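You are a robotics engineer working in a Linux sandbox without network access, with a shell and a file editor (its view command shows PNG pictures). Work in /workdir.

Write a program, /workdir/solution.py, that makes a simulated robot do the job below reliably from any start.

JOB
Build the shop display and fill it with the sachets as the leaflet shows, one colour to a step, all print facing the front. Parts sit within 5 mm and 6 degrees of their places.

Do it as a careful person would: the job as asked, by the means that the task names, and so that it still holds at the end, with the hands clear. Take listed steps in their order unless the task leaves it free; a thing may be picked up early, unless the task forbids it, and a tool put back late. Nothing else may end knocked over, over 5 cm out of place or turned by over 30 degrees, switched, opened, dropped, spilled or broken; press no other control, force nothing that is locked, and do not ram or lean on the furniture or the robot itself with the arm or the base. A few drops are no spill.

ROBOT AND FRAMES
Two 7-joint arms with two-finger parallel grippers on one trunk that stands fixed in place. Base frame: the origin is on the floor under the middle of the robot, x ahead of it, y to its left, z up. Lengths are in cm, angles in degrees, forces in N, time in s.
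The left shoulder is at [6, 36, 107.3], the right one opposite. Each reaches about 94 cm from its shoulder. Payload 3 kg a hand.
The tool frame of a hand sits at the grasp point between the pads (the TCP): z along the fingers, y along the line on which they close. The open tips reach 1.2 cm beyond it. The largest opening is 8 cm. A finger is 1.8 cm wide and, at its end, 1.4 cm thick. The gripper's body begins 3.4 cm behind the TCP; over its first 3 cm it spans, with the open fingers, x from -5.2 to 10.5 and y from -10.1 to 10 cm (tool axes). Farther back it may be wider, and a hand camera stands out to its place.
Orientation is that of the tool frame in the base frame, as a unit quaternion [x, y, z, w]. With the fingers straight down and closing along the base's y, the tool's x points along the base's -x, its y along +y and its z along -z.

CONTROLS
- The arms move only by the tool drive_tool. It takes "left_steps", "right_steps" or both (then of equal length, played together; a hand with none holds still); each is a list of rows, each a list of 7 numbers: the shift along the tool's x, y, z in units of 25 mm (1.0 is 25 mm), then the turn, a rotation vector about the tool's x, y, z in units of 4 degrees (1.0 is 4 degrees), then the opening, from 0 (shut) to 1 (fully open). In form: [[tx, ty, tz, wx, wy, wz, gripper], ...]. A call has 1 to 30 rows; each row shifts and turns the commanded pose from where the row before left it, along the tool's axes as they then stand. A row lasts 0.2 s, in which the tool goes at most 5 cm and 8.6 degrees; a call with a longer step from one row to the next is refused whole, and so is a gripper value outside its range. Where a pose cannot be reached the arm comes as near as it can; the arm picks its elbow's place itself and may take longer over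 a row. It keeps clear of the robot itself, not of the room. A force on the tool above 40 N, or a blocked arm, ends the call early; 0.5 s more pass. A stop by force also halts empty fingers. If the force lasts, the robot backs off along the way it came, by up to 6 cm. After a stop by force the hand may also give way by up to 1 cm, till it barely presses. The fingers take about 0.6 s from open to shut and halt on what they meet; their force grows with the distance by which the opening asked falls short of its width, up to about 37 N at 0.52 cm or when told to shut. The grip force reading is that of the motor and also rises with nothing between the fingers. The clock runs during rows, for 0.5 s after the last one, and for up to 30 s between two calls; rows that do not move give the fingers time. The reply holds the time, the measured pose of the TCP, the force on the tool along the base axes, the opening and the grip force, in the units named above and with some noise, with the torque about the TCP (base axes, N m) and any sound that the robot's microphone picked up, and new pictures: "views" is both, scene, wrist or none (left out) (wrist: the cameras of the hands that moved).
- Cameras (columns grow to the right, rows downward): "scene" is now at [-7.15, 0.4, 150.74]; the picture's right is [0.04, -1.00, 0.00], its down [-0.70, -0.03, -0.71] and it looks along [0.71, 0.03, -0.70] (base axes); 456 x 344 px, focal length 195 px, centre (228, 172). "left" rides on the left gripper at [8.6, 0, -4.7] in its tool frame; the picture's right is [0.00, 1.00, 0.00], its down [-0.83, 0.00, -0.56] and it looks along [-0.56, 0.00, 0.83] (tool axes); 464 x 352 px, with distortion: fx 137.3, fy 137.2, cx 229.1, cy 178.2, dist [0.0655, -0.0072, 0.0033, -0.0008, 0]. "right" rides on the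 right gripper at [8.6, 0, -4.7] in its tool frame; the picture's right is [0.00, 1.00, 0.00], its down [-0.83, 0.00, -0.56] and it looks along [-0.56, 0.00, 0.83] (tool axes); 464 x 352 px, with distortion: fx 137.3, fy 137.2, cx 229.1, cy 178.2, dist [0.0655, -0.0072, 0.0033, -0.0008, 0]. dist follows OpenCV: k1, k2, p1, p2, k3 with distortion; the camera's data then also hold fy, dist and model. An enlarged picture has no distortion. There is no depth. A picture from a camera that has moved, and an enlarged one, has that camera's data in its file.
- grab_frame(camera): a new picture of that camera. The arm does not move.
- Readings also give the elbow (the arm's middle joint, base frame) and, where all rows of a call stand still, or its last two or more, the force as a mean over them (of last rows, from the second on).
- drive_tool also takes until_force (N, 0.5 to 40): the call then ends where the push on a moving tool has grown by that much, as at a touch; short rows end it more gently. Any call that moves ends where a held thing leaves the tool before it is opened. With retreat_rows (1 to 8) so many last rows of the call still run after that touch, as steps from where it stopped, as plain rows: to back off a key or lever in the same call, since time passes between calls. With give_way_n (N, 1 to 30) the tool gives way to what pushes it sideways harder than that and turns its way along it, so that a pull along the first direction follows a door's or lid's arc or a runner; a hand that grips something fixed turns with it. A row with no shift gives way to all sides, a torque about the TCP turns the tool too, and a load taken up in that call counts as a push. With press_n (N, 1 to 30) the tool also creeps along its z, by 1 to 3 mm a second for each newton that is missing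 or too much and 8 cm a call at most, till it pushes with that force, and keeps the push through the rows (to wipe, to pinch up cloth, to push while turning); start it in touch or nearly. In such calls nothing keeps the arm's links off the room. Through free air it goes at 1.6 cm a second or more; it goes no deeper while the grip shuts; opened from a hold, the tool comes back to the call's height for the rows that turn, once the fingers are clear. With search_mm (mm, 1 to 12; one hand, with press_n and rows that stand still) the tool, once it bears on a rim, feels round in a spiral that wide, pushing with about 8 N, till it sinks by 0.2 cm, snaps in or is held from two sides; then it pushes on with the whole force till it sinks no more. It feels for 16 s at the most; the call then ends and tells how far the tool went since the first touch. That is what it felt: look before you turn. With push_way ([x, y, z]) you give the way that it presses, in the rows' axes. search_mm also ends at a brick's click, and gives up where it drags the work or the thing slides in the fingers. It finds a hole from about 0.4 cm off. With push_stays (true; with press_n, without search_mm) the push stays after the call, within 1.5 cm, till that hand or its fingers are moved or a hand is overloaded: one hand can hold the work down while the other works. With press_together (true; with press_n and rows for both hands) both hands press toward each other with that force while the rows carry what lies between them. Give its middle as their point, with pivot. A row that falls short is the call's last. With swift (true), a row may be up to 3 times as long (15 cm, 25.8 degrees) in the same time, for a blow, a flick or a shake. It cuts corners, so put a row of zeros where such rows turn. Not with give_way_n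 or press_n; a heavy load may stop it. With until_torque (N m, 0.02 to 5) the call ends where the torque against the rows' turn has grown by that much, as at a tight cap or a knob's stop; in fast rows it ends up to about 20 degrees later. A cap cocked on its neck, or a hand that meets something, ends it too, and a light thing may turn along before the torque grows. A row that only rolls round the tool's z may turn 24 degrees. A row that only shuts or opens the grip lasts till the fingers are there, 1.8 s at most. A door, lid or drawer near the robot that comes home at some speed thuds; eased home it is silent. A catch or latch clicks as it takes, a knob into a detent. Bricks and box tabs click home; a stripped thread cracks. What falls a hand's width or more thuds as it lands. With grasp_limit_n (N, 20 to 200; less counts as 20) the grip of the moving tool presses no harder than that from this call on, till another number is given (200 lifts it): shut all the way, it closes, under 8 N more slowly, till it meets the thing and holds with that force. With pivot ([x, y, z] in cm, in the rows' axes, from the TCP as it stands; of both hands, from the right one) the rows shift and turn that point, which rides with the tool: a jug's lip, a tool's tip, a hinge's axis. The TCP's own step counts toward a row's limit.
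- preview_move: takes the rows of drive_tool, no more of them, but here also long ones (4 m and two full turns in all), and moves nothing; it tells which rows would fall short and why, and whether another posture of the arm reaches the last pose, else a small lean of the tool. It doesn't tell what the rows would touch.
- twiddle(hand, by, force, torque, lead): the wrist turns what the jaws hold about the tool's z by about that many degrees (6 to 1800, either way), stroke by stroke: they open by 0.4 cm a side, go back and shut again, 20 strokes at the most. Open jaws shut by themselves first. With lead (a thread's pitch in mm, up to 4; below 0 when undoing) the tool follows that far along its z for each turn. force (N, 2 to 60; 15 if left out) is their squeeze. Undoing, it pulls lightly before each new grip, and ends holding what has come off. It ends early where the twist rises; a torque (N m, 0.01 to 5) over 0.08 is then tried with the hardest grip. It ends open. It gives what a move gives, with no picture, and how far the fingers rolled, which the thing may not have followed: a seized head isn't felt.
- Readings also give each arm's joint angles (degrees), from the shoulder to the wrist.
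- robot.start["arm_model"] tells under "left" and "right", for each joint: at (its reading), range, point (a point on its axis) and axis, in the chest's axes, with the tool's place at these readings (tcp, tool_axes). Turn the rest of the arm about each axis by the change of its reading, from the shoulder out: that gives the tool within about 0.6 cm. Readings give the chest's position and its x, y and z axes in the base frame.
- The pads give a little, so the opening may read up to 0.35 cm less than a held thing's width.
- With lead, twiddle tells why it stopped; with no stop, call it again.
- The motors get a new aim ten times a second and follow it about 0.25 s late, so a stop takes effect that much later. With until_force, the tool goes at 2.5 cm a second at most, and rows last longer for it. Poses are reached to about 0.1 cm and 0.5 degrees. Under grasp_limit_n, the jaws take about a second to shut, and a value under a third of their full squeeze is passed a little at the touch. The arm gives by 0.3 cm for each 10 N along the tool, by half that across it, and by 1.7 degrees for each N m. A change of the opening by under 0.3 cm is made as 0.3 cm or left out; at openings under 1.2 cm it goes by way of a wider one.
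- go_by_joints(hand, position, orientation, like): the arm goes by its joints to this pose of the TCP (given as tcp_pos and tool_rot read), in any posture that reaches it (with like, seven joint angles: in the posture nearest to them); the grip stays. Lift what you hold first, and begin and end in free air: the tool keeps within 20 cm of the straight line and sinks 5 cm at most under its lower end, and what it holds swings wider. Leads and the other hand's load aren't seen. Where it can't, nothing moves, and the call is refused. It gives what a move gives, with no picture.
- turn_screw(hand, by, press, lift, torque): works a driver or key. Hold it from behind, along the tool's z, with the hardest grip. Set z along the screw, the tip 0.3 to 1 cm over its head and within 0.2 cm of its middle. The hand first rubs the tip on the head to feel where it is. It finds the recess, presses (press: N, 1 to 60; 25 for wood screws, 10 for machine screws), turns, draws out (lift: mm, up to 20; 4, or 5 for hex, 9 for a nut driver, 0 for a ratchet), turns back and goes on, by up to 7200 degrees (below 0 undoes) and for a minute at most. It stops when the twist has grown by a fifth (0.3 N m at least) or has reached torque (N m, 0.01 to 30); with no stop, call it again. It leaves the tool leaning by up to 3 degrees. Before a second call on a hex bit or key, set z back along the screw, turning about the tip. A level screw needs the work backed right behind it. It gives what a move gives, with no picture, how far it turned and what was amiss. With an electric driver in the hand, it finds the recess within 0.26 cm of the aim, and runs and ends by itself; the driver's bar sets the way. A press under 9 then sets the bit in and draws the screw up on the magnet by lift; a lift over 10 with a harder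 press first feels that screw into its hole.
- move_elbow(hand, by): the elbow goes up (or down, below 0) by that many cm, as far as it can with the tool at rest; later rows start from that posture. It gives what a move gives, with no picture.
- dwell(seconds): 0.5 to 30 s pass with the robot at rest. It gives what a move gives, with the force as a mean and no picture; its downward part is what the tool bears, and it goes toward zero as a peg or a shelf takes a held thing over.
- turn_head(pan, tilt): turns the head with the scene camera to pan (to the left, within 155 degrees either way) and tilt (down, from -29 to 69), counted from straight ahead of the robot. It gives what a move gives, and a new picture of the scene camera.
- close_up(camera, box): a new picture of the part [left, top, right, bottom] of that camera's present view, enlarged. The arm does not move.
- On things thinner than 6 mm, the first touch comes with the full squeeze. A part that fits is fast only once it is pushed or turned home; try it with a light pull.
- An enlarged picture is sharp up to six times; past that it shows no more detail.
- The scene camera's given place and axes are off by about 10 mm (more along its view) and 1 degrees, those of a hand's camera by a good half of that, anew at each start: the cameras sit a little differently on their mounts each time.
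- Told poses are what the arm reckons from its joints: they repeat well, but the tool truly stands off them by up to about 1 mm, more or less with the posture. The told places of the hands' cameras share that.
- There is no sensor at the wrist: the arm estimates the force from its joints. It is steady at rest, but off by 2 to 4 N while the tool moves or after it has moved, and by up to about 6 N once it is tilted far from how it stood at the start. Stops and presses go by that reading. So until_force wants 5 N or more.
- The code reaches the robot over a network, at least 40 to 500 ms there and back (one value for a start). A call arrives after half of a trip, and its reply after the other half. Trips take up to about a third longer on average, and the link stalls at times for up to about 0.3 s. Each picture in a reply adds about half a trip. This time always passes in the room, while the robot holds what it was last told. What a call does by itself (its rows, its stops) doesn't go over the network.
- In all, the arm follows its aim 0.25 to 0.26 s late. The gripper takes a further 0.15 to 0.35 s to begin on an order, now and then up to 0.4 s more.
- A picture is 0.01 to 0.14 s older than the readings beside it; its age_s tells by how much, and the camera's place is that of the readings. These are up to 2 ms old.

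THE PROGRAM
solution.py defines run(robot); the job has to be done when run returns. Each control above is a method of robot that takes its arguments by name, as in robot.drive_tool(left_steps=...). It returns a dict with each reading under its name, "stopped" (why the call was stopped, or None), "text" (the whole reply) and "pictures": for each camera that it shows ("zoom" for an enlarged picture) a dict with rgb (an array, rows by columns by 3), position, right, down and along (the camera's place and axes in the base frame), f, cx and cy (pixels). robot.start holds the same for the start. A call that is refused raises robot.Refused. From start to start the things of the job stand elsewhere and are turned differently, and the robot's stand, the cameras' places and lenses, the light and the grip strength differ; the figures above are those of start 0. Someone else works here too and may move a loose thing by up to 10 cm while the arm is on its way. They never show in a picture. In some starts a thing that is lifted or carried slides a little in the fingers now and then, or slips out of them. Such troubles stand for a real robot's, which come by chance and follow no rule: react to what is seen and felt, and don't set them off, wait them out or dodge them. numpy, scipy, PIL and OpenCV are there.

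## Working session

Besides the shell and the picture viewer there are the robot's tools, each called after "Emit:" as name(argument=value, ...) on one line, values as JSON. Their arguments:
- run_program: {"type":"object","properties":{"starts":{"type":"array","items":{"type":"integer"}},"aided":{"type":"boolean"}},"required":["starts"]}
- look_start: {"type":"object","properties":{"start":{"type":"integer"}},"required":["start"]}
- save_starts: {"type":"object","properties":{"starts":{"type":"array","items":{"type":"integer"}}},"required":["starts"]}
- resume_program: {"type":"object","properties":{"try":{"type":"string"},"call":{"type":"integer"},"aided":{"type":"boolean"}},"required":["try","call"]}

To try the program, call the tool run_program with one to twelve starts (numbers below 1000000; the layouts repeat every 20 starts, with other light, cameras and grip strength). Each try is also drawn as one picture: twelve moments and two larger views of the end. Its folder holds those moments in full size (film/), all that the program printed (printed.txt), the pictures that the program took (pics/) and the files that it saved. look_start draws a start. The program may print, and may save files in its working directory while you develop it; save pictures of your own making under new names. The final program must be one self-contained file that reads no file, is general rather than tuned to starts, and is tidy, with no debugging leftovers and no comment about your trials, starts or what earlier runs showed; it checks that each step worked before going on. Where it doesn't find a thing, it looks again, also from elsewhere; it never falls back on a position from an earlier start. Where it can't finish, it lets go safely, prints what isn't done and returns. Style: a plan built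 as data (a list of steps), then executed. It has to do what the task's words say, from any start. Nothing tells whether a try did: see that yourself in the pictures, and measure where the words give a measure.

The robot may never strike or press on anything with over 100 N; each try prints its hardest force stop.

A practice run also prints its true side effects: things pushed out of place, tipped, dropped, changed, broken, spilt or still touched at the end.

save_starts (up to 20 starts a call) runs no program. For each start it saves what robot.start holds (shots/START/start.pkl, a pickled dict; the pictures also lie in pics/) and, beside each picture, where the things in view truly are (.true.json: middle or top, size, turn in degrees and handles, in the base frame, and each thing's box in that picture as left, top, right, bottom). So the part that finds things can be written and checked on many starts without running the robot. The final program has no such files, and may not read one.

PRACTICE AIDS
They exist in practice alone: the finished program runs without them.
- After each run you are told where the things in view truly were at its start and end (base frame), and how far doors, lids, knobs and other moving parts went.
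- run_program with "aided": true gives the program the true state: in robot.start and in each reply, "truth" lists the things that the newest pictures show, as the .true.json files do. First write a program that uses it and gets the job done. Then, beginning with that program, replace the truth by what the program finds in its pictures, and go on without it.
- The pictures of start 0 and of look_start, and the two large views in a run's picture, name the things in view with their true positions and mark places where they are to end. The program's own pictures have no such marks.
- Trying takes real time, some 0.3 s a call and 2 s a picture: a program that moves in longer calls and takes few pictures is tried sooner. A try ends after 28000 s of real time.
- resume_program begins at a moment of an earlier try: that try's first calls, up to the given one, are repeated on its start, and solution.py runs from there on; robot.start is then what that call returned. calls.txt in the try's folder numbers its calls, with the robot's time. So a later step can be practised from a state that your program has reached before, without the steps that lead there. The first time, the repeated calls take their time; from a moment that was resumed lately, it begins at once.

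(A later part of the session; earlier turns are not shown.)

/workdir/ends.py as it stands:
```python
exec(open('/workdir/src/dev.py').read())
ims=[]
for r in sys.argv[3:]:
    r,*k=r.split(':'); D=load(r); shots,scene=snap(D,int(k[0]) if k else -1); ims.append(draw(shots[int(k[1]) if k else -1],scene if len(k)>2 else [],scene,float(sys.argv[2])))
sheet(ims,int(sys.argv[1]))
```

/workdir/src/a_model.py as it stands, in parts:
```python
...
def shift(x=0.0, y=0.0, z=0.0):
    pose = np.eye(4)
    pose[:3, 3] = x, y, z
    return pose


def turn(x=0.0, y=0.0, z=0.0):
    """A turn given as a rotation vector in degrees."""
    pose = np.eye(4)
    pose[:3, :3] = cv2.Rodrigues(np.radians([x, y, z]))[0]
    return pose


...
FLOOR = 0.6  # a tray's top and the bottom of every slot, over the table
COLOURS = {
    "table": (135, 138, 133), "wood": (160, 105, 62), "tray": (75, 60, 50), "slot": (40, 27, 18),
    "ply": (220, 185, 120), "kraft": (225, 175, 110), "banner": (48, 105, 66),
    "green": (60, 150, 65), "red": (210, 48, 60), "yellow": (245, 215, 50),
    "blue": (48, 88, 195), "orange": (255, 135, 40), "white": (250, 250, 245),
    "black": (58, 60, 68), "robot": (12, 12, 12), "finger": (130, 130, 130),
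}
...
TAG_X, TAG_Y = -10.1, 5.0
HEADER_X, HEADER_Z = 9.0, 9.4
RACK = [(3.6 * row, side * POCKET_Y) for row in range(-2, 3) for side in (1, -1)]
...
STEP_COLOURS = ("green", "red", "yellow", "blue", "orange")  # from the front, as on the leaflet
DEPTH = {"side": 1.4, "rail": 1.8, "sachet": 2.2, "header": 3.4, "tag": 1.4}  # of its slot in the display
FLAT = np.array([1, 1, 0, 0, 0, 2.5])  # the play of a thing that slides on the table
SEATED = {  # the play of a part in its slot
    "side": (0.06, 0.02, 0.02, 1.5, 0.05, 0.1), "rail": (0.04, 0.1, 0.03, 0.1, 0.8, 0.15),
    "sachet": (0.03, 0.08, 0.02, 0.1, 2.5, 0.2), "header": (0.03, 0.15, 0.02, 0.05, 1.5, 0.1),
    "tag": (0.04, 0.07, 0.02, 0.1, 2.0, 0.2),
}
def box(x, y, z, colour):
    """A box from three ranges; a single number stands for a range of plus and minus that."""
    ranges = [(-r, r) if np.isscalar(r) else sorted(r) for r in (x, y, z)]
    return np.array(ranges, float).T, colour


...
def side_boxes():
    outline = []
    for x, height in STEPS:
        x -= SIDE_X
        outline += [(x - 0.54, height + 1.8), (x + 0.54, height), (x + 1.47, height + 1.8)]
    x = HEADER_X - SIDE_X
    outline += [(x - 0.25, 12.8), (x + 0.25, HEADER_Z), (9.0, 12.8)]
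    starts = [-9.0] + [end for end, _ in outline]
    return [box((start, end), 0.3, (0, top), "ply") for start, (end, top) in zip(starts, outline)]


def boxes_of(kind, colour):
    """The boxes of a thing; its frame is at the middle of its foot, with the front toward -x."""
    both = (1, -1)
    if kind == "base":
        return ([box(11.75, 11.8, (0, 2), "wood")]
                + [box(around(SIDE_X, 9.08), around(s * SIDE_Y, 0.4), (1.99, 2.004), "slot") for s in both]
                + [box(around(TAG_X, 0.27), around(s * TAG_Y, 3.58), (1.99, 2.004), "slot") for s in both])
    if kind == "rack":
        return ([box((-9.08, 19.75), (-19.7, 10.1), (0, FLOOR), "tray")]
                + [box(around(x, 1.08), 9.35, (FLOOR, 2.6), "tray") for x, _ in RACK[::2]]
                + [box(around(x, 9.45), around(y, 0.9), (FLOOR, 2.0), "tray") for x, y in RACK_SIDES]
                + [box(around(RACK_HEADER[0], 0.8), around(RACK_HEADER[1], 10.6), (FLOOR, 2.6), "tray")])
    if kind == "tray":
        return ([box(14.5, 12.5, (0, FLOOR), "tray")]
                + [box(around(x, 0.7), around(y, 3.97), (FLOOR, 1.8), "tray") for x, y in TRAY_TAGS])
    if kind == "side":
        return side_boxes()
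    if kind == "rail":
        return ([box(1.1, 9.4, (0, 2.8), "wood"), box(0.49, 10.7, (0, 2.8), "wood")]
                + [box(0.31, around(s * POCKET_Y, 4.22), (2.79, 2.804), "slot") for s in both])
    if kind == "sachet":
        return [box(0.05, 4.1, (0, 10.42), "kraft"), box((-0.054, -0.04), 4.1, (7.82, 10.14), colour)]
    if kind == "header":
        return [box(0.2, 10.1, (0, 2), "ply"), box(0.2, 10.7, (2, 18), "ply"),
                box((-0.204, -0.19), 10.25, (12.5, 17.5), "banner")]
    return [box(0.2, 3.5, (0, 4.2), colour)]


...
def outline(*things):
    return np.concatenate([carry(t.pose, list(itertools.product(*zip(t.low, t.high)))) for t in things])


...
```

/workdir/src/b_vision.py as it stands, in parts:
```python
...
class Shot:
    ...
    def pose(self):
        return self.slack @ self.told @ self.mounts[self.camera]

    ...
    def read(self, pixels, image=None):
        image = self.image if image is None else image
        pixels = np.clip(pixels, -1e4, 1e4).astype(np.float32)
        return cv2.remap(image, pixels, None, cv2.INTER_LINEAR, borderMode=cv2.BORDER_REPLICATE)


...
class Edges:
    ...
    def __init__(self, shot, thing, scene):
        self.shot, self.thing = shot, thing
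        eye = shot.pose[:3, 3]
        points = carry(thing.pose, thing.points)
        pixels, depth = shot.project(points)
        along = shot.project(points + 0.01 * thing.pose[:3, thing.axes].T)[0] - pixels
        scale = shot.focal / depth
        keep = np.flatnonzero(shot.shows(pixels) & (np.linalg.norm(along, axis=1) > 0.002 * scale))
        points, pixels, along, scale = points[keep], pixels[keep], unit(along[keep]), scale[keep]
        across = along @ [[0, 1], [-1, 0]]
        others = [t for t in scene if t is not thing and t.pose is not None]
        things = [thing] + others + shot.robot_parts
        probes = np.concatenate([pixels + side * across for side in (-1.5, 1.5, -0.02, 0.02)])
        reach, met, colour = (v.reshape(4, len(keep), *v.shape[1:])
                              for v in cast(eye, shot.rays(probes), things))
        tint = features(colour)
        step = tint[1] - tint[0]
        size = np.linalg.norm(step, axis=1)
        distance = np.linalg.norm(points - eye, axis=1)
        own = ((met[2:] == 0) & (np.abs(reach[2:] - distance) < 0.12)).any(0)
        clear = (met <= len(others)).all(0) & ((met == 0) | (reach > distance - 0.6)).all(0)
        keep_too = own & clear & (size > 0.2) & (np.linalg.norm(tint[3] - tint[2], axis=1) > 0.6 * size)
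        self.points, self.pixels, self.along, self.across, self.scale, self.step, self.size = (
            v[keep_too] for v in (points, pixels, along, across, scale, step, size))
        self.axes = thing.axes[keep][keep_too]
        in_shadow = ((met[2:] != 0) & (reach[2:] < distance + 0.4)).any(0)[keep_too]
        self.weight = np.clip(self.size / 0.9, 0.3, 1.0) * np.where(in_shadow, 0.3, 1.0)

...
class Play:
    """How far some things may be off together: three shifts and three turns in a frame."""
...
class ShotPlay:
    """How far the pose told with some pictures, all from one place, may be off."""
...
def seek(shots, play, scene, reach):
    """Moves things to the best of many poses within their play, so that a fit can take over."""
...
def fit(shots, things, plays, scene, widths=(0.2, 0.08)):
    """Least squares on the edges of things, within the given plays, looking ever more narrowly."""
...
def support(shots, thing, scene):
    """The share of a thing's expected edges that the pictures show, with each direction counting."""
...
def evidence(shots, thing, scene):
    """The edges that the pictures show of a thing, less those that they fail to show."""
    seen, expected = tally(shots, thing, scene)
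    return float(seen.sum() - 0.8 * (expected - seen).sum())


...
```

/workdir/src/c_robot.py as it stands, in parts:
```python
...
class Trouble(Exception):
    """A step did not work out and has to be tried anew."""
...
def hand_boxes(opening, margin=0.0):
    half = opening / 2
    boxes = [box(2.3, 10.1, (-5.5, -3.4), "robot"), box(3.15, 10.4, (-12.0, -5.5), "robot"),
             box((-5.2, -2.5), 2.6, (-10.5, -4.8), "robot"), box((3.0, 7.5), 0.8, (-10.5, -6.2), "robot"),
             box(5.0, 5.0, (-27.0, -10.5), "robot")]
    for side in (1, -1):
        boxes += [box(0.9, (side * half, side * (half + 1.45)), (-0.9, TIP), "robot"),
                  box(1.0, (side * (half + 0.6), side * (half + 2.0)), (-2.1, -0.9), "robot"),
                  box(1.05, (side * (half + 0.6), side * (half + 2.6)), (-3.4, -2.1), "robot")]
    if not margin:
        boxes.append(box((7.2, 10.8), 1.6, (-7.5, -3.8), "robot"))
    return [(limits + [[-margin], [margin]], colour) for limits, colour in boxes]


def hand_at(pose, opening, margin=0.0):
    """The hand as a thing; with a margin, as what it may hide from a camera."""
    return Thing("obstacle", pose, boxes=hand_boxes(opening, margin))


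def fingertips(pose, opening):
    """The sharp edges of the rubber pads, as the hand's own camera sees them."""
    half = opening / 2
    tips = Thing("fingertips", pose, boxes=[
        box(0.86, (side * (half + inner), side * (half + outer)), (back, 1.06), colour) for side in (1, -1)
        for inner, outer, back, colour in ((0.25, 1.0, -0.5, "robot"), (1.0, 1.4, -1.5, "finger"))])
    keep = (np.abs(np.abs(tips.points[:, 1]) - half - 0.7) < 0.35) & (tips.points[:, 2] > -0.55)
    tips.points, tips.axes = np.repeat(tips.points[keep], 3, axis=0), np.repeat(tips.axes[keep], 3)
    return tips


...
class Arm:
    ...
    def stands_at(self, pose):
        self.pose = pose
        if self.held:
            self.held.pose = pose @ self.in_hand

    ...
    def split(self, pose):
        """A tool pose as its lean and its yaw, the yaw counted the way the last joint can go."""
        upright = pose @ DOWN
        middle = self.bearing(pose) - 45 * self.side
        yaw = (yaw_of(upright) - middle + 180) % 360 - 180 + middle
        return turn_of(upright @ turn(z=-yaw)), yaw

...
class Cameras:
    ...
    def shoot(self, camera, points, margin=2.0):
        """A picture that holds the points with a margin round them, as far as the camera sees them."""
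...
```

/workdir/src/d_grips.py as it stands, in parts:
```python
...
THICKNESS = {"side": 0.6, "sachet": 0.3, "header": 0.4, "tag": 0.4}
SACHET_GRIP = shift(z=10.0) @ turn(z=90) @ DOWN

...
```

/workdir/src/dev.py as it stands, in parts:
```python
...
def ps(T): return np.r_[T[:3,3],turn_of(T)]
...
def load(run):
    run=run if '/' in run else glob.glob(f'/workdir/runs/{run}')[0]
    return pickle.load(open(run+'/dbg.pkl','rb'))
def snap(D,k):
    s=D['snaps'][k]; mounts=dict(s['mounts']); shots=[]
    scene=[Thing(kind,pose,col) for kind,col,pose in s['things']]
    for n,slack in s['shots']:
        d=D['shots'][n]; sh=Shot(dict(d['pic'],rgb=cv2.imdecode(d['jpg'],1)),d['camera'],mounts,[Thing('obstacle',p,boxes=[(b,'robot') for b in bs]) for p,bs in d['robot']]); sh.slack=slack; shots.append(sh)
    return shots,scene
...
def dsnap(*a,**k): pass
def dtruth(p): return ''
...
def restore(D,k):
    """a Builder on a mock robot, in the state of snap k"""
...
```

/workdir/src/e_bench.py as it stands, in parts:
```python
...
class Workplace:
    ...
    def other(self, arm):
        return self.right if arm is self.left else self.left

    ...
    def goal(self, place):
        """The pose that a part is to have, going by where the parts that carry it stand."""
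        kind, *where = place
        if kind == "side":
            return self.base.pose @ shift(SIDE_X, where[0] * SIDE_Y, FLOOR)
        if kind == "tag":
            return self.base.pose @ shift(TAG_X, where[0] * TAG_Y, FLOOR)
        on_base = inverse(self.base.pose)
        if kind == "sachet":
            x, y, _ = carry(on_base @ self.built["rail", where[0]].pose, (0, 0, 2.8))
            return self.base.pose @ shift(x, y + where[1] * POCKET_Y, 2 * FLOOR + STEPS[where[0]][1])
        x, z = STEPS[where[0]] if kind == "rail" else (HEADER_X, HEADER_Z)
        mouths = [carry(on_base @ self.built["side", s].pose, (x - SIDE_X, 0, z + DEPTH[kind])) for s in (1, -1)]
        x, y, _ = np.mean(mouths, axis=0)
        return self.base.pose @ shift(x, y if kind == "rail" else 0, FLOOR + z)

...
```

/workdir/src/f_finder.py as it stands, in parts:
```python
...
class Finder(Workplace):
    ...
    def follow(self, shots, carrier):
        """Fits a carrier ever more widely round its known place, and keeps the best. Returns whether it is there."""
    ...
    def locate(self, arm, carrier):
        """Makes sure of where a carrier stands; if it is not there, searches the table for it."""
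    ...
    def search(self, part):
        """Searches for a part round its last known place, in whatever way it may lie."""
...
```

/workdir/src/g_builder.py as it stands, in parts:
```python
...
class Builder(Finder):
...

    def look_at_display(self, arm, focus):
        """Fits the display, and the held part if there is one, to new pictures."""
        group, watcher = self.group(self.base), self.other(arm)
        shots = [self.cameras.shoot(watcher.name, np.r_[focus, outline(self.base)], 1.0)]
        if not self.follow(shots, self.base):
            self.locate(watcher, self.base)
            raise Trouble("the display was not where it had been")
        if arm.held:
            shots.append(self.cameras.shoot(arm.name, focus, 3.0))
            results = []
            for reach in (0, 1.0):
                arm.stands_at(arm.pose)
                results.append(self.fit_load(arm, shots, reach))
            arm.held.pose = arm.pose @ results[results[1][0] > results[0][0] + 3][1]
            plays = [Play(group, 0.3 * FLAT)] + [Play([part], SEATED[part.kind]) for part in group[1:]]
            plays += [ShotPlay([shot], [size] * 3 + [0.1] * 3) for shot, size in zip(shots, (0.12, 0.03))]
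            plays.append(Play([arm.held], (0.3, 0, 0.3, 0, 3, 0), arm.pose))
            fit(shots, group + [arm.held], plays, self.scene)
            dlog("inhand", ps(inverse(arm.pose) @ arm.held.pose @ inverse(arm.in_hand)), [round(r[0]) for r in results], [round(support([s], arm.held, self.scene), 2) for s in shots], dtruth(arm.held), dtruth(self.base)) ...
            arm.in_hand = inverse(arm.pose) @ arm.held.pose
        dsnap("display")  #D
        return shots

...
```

```bash
cd /workdir && cat > ed.py <<'E'
def sub(f,*pairs):
    f='/workdir/src/'+f; s=open(f).read()
    for a,b in zip(pairs[::2],pairs[1::2]):
        assert s.count(a)==1,(f,s.count(a),a[:70]); s=s.replace(a,b)
    open(f,'w').write(s)
def redef(f,name,new):
    """replace the def (function or method) called name"""
    import re
    f='/workdir/src/'+f; s=open(f).read(); ms=list(re.finditer(r'^( *)def '+name+r'\(',s,re.M)); assert len(ms)==1,(name,len(ms)); m=ms[0]
    e=re.compile(r'\n+(?= {0,%d}\S)|\n*\Z'%len(m[1])).search(s,m.end())
    new=new.strip('\n')
    open(f,'w').write(s[:m.start()]+new+s[e.start():] if new else s[:m.start()]+s[e.end():])
E
python3 - <<'E'
exec(open('/workdir/ed.py').read())
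sub('a_model.py','"robot": (12, 12, 12), "finger": (130, 130, 130)','"pad": (12, 12, 12), "robot": (140, 140, 140)',
 'box(0.2, 10.1, (0, 2), "ply")','box(0.2, 9.38, (0, 2), "ply")','"header": 3.4, "tag": 1.4}','"header": 5.4, "tag": 1.4}',
 'box(0.31, around','box(0.27, around','HEADER_X, HEADER_Z = 9.0, 9.4','HEADER_X, HEADER_Z = 9.0, 7.4\nTONGUE = 2.0  # the header\'s foot hangs this far under its shoulders, between the sides',
 '(x + 0.25, HEADER_Z)','(x + 0.25, HEADER_Z + TONGUE)')
sub('a_model.py','box(0.2, 9.38, (0, 2), "ply"), box(0.2, 10.7, (2, 18), "ply")','box(0.2, 9.38, (0, TONGUE), "ply"), box(0.2, 10.7, (TONGUE, 18), "ply")')
sub('b_vision.py','''        others = [t for t in scene if t is not thing and t.pose is not None]
        things = [thing] + others + shot.robot_parts
''','''        things = [thing] + [t for t in scene if t is not thing and t.pose is not None] + shot.robot_parts
''','''        clear = (met <= len(others)).all(0) & ((met == 0) | (reach > distance - 0.6)).all(0)
''','''        clear = ((met == 0) | (reach > distance - 0.6)).all(0)
        if thing.kind == "rail":  # from close by, the dark of a pocket is narrower than its mouth
            clear &= (distance > 14) | (colour[:2].sum(2) > sum(COLOURS["slot"])).all(0)
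''')
sub('c_robot.py','''    if not margin:
        boxes.append(box((7.2, 10.8), 1.6, (-7.5, -3.8), "robot"))
''','','''             box(5.0, 5.0, (-27.0, -10.5), "robot")]''','''             box((7.2, 10.8), 1.6, (-7.5, -3.8), "robot"), box(5.0, 5.0, (-27.0, -10.5), "robot")]''',
'(0.25, 1.0, -0.5, "robot"), (1.0, 1.4, -1.5, "finger")','(0.25, 1.0, -0.5, "pad"), (1.0, 1.4, -1.5, "robot")')
sub('e_bench.py','shift(x, y if kind == "rail" else 0, FLOOR + z)','shift(x, y, FLOOR + z)')
redef('g_builder.py','look_at_display','''
    def look_at_display(self, arm, part):
        """Fits the display and a part, held over it or just let go, to pictures from both hands."""
        watcher = self.other(arm)
        shots = [self.cameras.shoot(watcher.name, outline(part, self.base), 1.0),
                 self.cameras.shoot(arm.name, np.r_[outline(part), [part.pose[:3, 3] - (0, 0, 3)]], 3.0)]
        if not self.follow(shots[:1], self.base):
            self.locate(watcher, self.base)
            raise Trouble("the display was not where it had been")
        self.fit_display(arm, part, shots)
        dsnap("display", part=self.scene.index(part))  #D
        return shots

    def fit_display(self, arm, part, shots):
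        group, results = self.group(self.base), []
        spread, frame = (IN_HAND, arm.pose) if arm.held else (SEATED[part.kind], part.pose)
        expected = part.pose
        plays = [Play(group, 0.3 * FLAT)] + [Play([each], SEATED[each.kind]) for each in group[1:]]
        plays += [ShotPlay([shot], [size] * 3 + [0.1] * 3) for shot, size in zip(shots, (0.15, 0.03))]
        fit(shots, group + [part], plays + [Play([part], spread, frame)], self.scene, (0.4, 0.2, 0.1))
        results.append((evidence(shots, part, self.scene) + 10, part.pose))
        if support(shots, part, self.scene) < 0.7:
            part.pose = expected
            seek(shots, Play([part], 2 * np.array(spread), frame), self.scene, 2.5)
            fit(shots, [part], [Play([part], spread, frame)], self.scene)
            results.append((evidence(shots, part, self.scene), part.pose))
        part.pose = max(results, key=lambda result: result[0])[1]
        dlog("inhand" if arm.held else "let go", ps(inverse(expected) @ part.pose), [round(r[0]) for r in results], [round(support([s], part, self.scene), 2) for s in shots], dtruth(part), dtruth(self.base))  #D
        if arm.held:
            arm.in_hand = inverse(arm.pose) @ part.pose
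''')
sub('d_grips.py','SACHET_GRIP =','IN_HAND = np.array([0.25, 0, 0.25, 0, 2.5, 0])  # the play of a part between the pads\nSACHET_GRIP =')
E
cat > tin.py <<'E'
exec(open('/workdir/src/dev.py').read())
import re,multiprocessing as mp
cv2.setNumThreads(1)
def dlog(*a): pass
def one(r):
    D=load(r); seen=set(); out=[]; rng=np.random.default_rng(1)
    for l in open(f'runs/{r}/log.txt'):
        m=re.match(r'\[\d+ c\d+ s(\d+)\] inhand \[([^\]]*)\]',l)
        if not m: continue
        k=int(m[1]); s=D['snaps'][k]
        if s['step'] in seen: continue
        seen.add(s['step']); c=np.array(m[2].split(),float); row=[]
        for pert in (np.eye(4),shift(rng.normal()*.15,0,-.5)@turn(y=rng.choice([-4,4]))):
            j=restore(D,k); a=[a for a in j.arms if a.held][0]; p=a.held; shots=snap(D,k)[0][-2:]
            tr=[t for t in s['truth'] if p.kind in t['name'] and np.linalg.norm(p.centre-t['centre'])<2]; tb=[t for t in s['truth'] if 'base' in t['name']]
            if not tr or not tb: break
            for sh in shots: sh.slack=np.eye(4); sh.robot_parts=[hand_at(x.pose,x.width,.25) for x in j.arms]+[q for q in sh.robot_parts if len(q.boxes)==1]
            a.in_hand=pert@inverse(shift(*c[:3])@turn(*c[3:]))@a.in_hand; a.stands_at(a.pose)
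            j.follow(shots[:1],j.base); j.fit_display(a,p,shots)
            row.append(np.r_[p.centre-tr[0]['centre']-(j.base.centre-tb[0]['centre']),np.degrees(np.arccos(p.pose[2,2]))-tr[0]['tilt'],support(shots,p,j.scene)])
        if row: out.append((r[9:],k,p.kind,row))
    return out
o=sum(mp.Pool(2).map(one,sys.argv[1:]),[])
for kind in ('side','rail','sachet'):
    R=np.array([x[3] for x in o if x[2]==kind]); print(kind,len(R),'mean',R[:,0].mean(0),'sd',R[:,0].std(0),'pert mean',R[:,1].mean(0),'sd',R[:,1].std(0))
for x in o:
    if (np.abs(np.array(x[3])[:,:4])>(.3,.3,.3,1.8)).any(): print(*x[:3],*x[3])
E
OMP_NUM_THREADS=1 python3 tin.py 017_start{1,13,8,18,4,14}
```

```text
side 12 mean [-0.04  0.03 -0.08  0.37  0.62] sd [0.08 0.04 0.12 0.75 0.08] pert mean [-0.08  0.06 -0.04  0.52  0.63] sd [0.08 0.04 0.13 0.73 0.07]
rail 27 mean [-0.03  0.05  0.04  0.26  0.8 ] sd [0.05 0.08 0.06 0.52 0.08] pert mean [-0.04  0.02  0.15  0.59  0.76] sd [0.05 0.1  0.16 0.91 0.14]
sachet 36 mean [-0.04  0.    0.03  0.45  0.86] sd [0.05 0.09 0.05 0.28 0.08] pert mean [-0.05 -0.03  0.23  1.9   0.78] sd [0.05 0.2  0.14 1.32 0.13]
1 46 sachet [-0.04 -0.02  0.03  0.34  0.76] [-0.03 -0.15  0.32  1.83  0.64]
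1 50 sachet [-0.05 -0.19  0.1   0.19  0.79] [-0.08  0.2   0.43  3.94  0.5 ]
1 56 sachet [-0.01 -0.01 -0.1   0.52  0.71] [-0.02 -0.01  0.33  1.14  0.64]
1 62 sachet [-0.07 -0.14 -0.05  0.1   0.88] [-0.05 -0.37  0.32  3.19  0.83]
1 70 sachet [-0.06 -0.14 -0.01  0.47  0.89] [-0.06 -0.37  0.29  3.6   0.7 ]
1 78 sachet [-0.07 -0.06  0.07  0.22  0.89] [-0.08  0.16  0.24  2.78  0.69]
8 53 sachet [-0.07  0.08  0.02  0.99  0.77] [-0.09  0.19  0.2   2.33  0.68]
8 63 sachet [-0.06 -0.07  0.02  0.3   0.85] [-0.05 -0.26  0.37  3.16  0.71]
8 73 sachet [-0.09  0.12  0.05  0.4   0.91] [-0.09 -0.15  0.38  4.22  0.72]
8 81 sachet [-0.02  0.1   0.05  0.42  0.9 ] [-0.03  0.29  0.22  2.59  0.69]
18 18 side [-0.01  0.1  -0.33  1.9   0.48] [-0.06  0.11 -0.27  2.23  0.52]
18 43 rail [-0.1   0.14  0.08  0.23  0.67] [-0.11  0.1   0.69  3.39  0.66]
18 47 sachet [-0.12 -0.   -0.05  0.34  0.72] [-0.11 -0.14  0.41 -0.33  0.63]
18 53 sachet [-0.02 -0.05  0.07  0.41  0.81] [-0.03  0.03  0.45  1.96  0.63]
18 61 sachet [-0.09 -0.06 -0.02  0.29  0.93] [-0.08 -0.39  0.33  4.13  0.78]
18 69 sachet [-0.03 -0.03 -0.03  0.91  0.8 ] [-0.04 -0.31  0.27  3.66  0.73]
18 77 sachet [-0.03  0.07  0.05  0.79  0.82] [-0.04  0.23  0.31  3.15  0.66]
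4 30 rail [-0.02 -0.02  0.03 -0.68  0.67] [-0.03  0.04  0.5   2.64  0.35]
4 46 sachet [-0.01 -0.13  0.13  0.4   0.8 ] [-0.   -0.16  0.4   2.49  0.76]
4 50 sachet [ 0.04 -0.13  0.11  0.89  0.82] [ 0.02 -0.05  0.38  0.62  0.76]
4 54 sachet [ 0.08 -0.04  0.05  0.55  0.71] [ 0.08 -0.08  0.41  3.57  0.58]
4 58 sachet [ 0.07 -0.15  0.04 -0.27  0.85] [ 0.09 -0.36  0.44  2.31  0.9 ]
14 37 rail [0.01 0.15 0.02 1.14 0.67] [0.04 0.21 0.39 1.68 0.39]
14 65 sachet [ 0.01 -0.01  0.06  0.1   0.84] [-0.05 -0.49  0.3   4.24  0.7 ]
```

```bash
cd /workdir && python3 - <<'E'
exec(open('/workdir/ed.py').read())
redef('g_builder.py','fit_display','''
    def fit_display(self, arm, part, shots):
        """The part is fitted from where it is expected and from the best of a wider search; the better one counts."""
        group, results = self.group(self.base), []
        spread, frame = (IN_HAND, arm.pose) if arm.held else (np.array(SEATED[part.kind]), part.pose)
        expected = part.pose
        plays = [Play(group, 0.3 * FLAT)] + [Play([each], SEATED[each.kind]) for each in group[1:]]
        plays += [ShotPlay([shot], [size] * 3 + [0.1] * 3) for shot, size in zip(shots, (0.15, 0.03))]
        fit(shots, group, plays, self.scene, (0.3, 0.1))
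        for reach in (0, 2):
            part.pose = expected
            if reach:
                seek(shots, Play([part], reach * spread, frame), self.scene, 2.5)
            fit(shots, [part], [Play([part], spread, frame)], self.scene, (0.2, 0.1) if reach else (0.4, 0.2, 0.1))
            results.append((evidence(shots, part, self.scene) - 2 * reach, part.pose))
        part.pose = max(results, key=lambda result: result[0])[1]
        fit(shots, group + [part], plays + [Play([part], spread, frame)], self.scene)
        dlog("inhand" if arm.held else "let go", ps(inverse(expected) @ part.pose), [round(r[0]) for r in results], [round(support([s], part, self.scene), 2) for s in shots], dtruth(part), dtruth(self.base))  #D
        if arm.held:
            arm.in_hand = inverse(arm.pose) @ part.pose
''')
E
OMP_NUM_THREADS=1 python3 tin.py 017_start{1,13,8,18,4,14}; python3 ends.py 3 1.4 017_start18:18:0:o 017_start1:62:0:o 017_start8:73:0:o
```

```text
side 12 mean [-0.03  0.02 -0.07  0.25  0.62] sd [0.1  0.04 0.12 0.63 0.08] pert mean [-0.01  0.02 -0.12  0.49  0.62] sd [0.1  0.04 0.17 0.72 0.08]
rail 27 mean [-0.03  0.04  0.05  0.26  0.8 ] sd [0.05 0.08 0.06 0.52 0.08] pert mean [-0.03  0.02  0.1   0.5   0.78] sd [0.05 0.1  0.13 0.68 0.12]
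sachet 36 mean [-0.04  0.01  0.04  0.47  0.86] sd [0.05 0.11 0.05 0.32 0.08] pert mean [-0.04  0.01  0.11  0.86  0.86] sd [0.05 0.14 0.1  0.83 0.09]
1 18 side [-0.11 -0.01 -0.12 -0.71  0.55] [ 0.06 -0.01 -0.36  0.31  0.56]
1 56 sachet [-0.01 -0.   -0.05  0.52  0.7 ] [-0.02  0.04  0.33  0.22  0.63]
1 62 sachet [-0.07 -0.16 -0.05  0.09  0.92] [-0.06 -0.22  0.28  2.18  0.81]
1 70 sachet [-0.06 -0.11 -0.    0.36  0.89] [-0.07 -0.04  0.1   2.32  0.94]
8 20 side [ 0.15 -0.02 -0.36  1.09  0.6 ] [ 0.18 -0.03 -0.4   1.12  0.61]
18 18 side [-0.09  0.1  -0.05  0.13  0.47] [ 0.01  0.1  -0.33  2.01  0.49]
18 43 rail [-0.1   0.12  0.08  0.15  0.7 ] [-0.11  0.11  0.52  2.48  0.66]
18 47 sachet [-0.12  0.01 -0.06  0.49  0.72] [-0.12  0.01  0.36 -0.2   0.67]
18 61 sachet [-0.09 -0.04 -0.01  0.29  0.92] [-0.09 -0.3   0.22  3.87  0.86]
18 77 sachet [-0.04  0.14  0.04  1.06  0.82] [-0.04  0.19  0.01  1.86  0.84]
4 30 rail [-0.01 -0.05  0.04 -0.65  0.68] [-0.02  0.02  0.46  1.66  0.37]
4 58 sachet [ 0.1  -0.26  0.07 -0.23  0.9 ] [ 0.11 -0.43  0.4   2.1   0.9 ]
14 28 rail [ 0.04  0.14 -0.01  0.93  0.81] [-0.01 -0.31  0.03  1.14  0.68]
14 73 sachet [-0.05 -0.03  0.08  0.46  0.93] [-0.05  0.01  0.15  2.    0.93]
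```

View /workdir/pics/m.png

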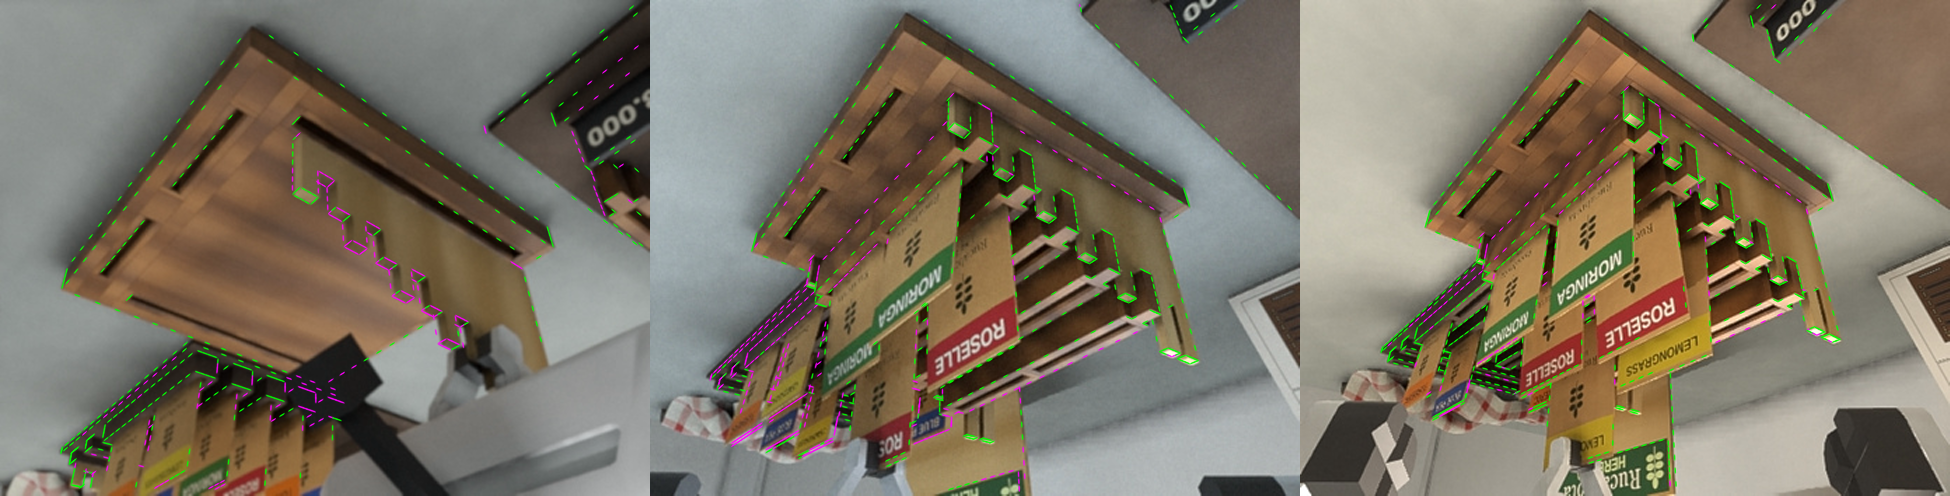

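```bash
cd /workdir && wc -l src/*.py && cat src/a_model.py
```

```text
  212 src/a_model.py
  297 src/b_vision.py
   91 src/b_where.py
  223 src/c_robot.py
   94 src/d_grips.py
   73 src/dev.py
  105 src/e_bench.py
  234 src/f_finder.py
  417 src/g_builder.py
   35 src/h_plan.py
   67 src/z_debug.py
 1848 total
"""Builds the stepped shop display from its leaflet and fills it with the sachets.

Every thing is modelled as a few coloured boxes. The model is fitted to the edges in the
pictures before each grip, before each insertion and after each release.
Lengths are in cm, angles in degrees, poses are 4 x 4 matrices in the robot's base frame.
"""
import itertools

import cv2
import numpy as np
from numpy.linalg import inv as inverse
from scipy.ndimage import gaussian_filter1d, maximum_filter1d
from scipy.optimize import linear_sum_assignment
from scipy.spatial import KDTree
from scipy.spatial.transform import Rotation

# ---------------------------------------------------------------------------- poses


def shift(x=0.0, y=0.0, z=0.0):
    pose = np.eye(4)
    pose[:3, 3] = x, y, z
    return pose


def turn(x=0.0, y=0.0, z=0.0):
    """A turn given as a rotation vector in degrees."""
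    pose = np.eye(4)
    pose[:3, :3] = cv2.Rodrigues(np.radians([x, y, z]))[0]
    return pose


def carry(pose, points):
    return np.asarray(points, float) @ pose[:3, :3].T + pose[:3, 3]


def turn_of(pose):
    return Rotation.from_matrix(pose[:3, :3]).as_rotvec(degrees=True)


def yaw_of(pose):
    return np.degrees(np.arctan2(pose[1, 0] - pose[0, 1], pose[0, 0] + pose[1, 1]))


def gap(a, b, point=(0, 0, 0)):
    """Distance (at a point of the frame) and angle between two poses."""
    return (np.linalg.norm(carry(a, point) - carry(b, point)),
            np.linalg.norm(turn_of(inverse(a) @ b)))


def unit(vectors):
    return vectors / (np.linalg.norm(vectors, axis=-1, keepdims=True) + 1e-9)


def frame_at(point, y_axis, z_axis):
    pose = shift(*point)
    pose[:3, :3] = np.c_[np.cross(y_axis, z_axis), y_axis, z_axis]
    return pose


def leaning(angle):
    """A plate leaning toward the front in its slot."""
    return shift(z=1) @ turn(y=-angle) @ shift(z=-1)


# ---------------------------------------------------------------------------- the kit

TABLE = 72.0
FLOOR = 0.6  # a tray's top and the bottom of every slot, over the table
COLOURS = {
    "table": (135, 138, 133), "wood": (160, 105, 62), "tray": (75, 60, 50), "slot": (40, 27, 18),
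    "ply": (220, 185, 120), "kraft": (225, 175, 110), "banner": (48, 105, 66),
    "green": (60, 150, 65), "red": (210, 48, 60), "yellow": (245, 215, 50),
    "blue": (48, 88, 195), "orange": (255, 135, 40), "white": (250, 250, 245),
    "black": (58, 60, 68), "pad": (12, 12, 12), "robot": (140, 140, 140),
}
CARRIERS = ("base", "rack", "tray")
STEPS = [(-5.87 + 3.0 * k, 2.0 + 1.6 * k) for k in range(5)]  # notch in the display: x, height
SIDE_X, SIDE_Y = 1.5, 9.8
POCKET_Y = 4.7
TAG_X, TAG_Y = -10.1, 5.0
HEADER_X, HEADER_Z = 9.0, 7.4
TONGUE = 2.0  # the header's foot hangs this far under its shoulders, between the sides
RACK = [(3.6 * row, side * POCKET_Y) for row in range(-2, 3) for side in (1, -1)]
RACK_SIDES = [(1.3, -13.6), (1.3, -18.0)]
RACK_HEADER = (15.3, -1.3)
TRAY_TAGS = [(-12.17, 5.5), (-12.17, -5.5)]
STEP_COLOURS = ("green", "red", "yellow", "blue", "orange")  # from the front, as on the leaflet
DEPTH = {"side": 1.4, "rail": 1.8, "sachet": 2.2, "header": 5.4, "tag": 1.4}  # of its slot in the display
FLAT = np.array([1, 1, 0, 0, 0, 2.5])  # the play of a thing that slides on the table
SEATED = {  # the play of a part in its slot
    "side": (0.06, 0.02, 0.02, 1.5, 0.05, 0.1), "rail": (0.04, 0.1, 0.03, 0.1, 0.8, 0.15),
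    "sachet": (0.03, 0.08, 0.02, 0.1, 2.5, 0.2), "header": (0.03, 0.15, 0.02, 0.05, 1.5, 0.1),
    "tag": (0.04, 0.07, 0.02, 0.1, 2.0, 0.2),
}


def box(x, y, z, colour):
    """A box from three ranges; a single number stands for a range of plus and minus that."""
    ranges = [(-r, r) if np.isscalar(r) else sorted(r) for r in (x, y, z)]
    return np.array(ranges, float).T, colour


def around(middle, half):
    return middle - half, middle + half


def side_boxes():
    outline = []
    for x, height in STEPS:
        x -= SIDE_X
        outline += [(x - 0.54, height + 1.8), (x + 0.54, height), (x + 1.47, height + 1.8)]
    x = HEADER_X - SIDE_X
    outline += [(x - 0.25, 12.8), (x + 0.25, HEADER_Z + TONGUE), (9.0, 12.8)]
    starts = [-9.0] + [end for end, _ in outline]
    return [box((start, end), 0.3, (0, top), "ply") for start, (end, top) in zip(starts, outline)]


def boxes_of(kind, colour):
    """The boxes of a thing; its frame is at the middle of its foot, with the front toward -x."""
    both = (1, -1)
    if kind == "base":
        return ([box(11.75, 11.8, (0, 2), "wood")]
                + [box(around(SIDE_X, 9.08), around(s * SIDE_Y, 0.4), (1.99, 2.004), "slot") for s in both]
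                + [box(around(TAG_X, 0.27), around(s * TAG_Y, 3.58), (1.99, 2.004), "slot") for s in both])
    if kind == "rack":
        return ([box((-9.08, 19.75), (-19.7, 10.1), (0, FLOOR), "tray")]
                + [box(around(x, 1.08), 9.35, (FLOOR, 2.6), "tray") for x, _ in RACK[::2]]
                + [box(around(x, 9.45), around(y, 0.9), (FLOOR, 2.0), "tray") for x, y in RACK_SIDES]
                + [box(around(RACK_HEADER[0], 0.8), around(RACK_HEADER[1], 10.6), (FLOOR, 2.6), "tray")])
    if kind == "tray":
        return ([box(14.5, 12.5, (0, FLOOR), "tray")]
                + [box(around(x, 0.7), around(y, 3.97), (FLOOR, 1.8), "tray") for x, y in TRAY_TAGS])
    if kind == "side":
        return side_boxes()
    if kind == "rail":
        return ([box(1.1, 9.4, (0, 2.8), "wood"), box(0.49, 10.7, (0, 2.8), "wood")]
                + [box(0.27, around(s * POCKET_Y, 4.22), (2.79, 2.804), "slot") for s in both])
    if kind == "sachet":
        return [box(0.05, 4.1, (0, 10.42), "kraft"), box((-0.054, -0.04), 4.1, (7.82, 10.14), colour)]
    if kind == "header":
        return [box(0.2, 9.38, (0, TONGUE), "ply"), box(0.2, 10.7, (TONGUE, 18), "ply"),
                box((-0.204, -0.19), 10.25, (12.5, 17.5), "banner")]
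    return [box(0.2, 3.5, (0, 4.2), colour)]


class Thing:
    """A rigid thing made of boxes, with sample points along the edges of these."""

    def __init__(self, kind, pose=None, colour=None, boxes=None):
        self.kind, self.pose = kind, pose
        self.dress(colour, boxes)

    def dress(self, colour, boxes=None):
        boxes = boxes or boxes_of(self.kind, colour)
        self.colour = colour
        self.boxes = np.array([limits for limits, _ in boxes])
        self.colours = np.array([COLOURS[name] for _, name in boxes], float)
        self.low, self.high = self.boxes[:, 0].min(0), self.boxes[:, 1].max(0)
        self.middle = (self.low + self.high) / 2
        self.radius = np.linalg.norm(self.high - self.low) / 2
        self.corners = np.array([c for limits in self.boxes for c in itertools.product(*limits.T)])
        if self.kind != "obstacle":
            self.points, self.axes = self.edge_samples()

    def edge_samples(self):
        samples = []
        for limits, axis in itertools.product(self.boxes, range(3)):
            size = limits[1] - limits[0]
            if size[axis] < 0.35:
                continue
            count = int(np.clip(3.2 * np.sqrt(size[axis]), 2, 16))
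            places = [limits[:, k] if size[k] > 0.02 else [limits[:, k].mean()] for k in range(3)]
            places[axis] = limits[0, axis] + size[axis] * (np.arange(count) + 0.75) / (count + 0.5)
            samples += [(*point, axis) for point in itertools.product(*places)]
        samples = np.unique(np.round(samples, 3), axis=0)
        return samples[:, :3], samples[:, 3].astype(int)

    @property
    def centre(self):
        return carry(self.pose, self.middle)

    def flips(self):
        """The half turns about its middle that leave a part's outline as it is, after no turn at all."""
        turns = [(0, 0, 0)] + ([] if self.kind == "side" else list(180 * np.eye(3)))
        return [shift(*self.middle) @ turn(*each) @ shift(*-self.middle) for each in turns]

    def __str__(self):
        return f"{self.colour} {self.kind}" if self.colour else self.kind


def outline(*things):
    return np.concatenate([carry(t.pose, list(itertools.product(*zip(t.low, t.high)))) for t in things])


def clearance(a, b):
    """How far apart two things are at least; below 0 they overlap."""
    apart = np.linalg.norm(a.centre - b.centre) - a.radius - b.radius
    if apart > 3:
        return apart
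    first, second = a.pose[:3, :3].T, b.pose[:3, :3].T
    crossed = np.cross(first[:, None], second[None]).reshape(9, 3)
    axes = np.r_[first, second, unit(crossed[np.linalg.norm(crossed, axis=1) > 0.01])]
    middles = [carry(t.pose, t.boxes.mean(1)) @ axes.T for t in (a, b)]
    halves = [(t.boxes[:, 1] - t.boxes[:, 0]) / 2 @ np.abs(axes @ t.pose[:3, :3]).T for t in (a, b)]
    return (np.abs(middles[0][:, None] - middles[1]) - halves[0][:, None] - halves[1]).max(2).min()


def room(thing, others):
    """The least clearance of a thing from the table and from other things."""
    over_table = carry(thing.pose, thing.corners)[:, 2].min() - TABLE
    return min([over_table] + [clearance(thing, o) for o in others if o is not thing and o.pose is not None])
```

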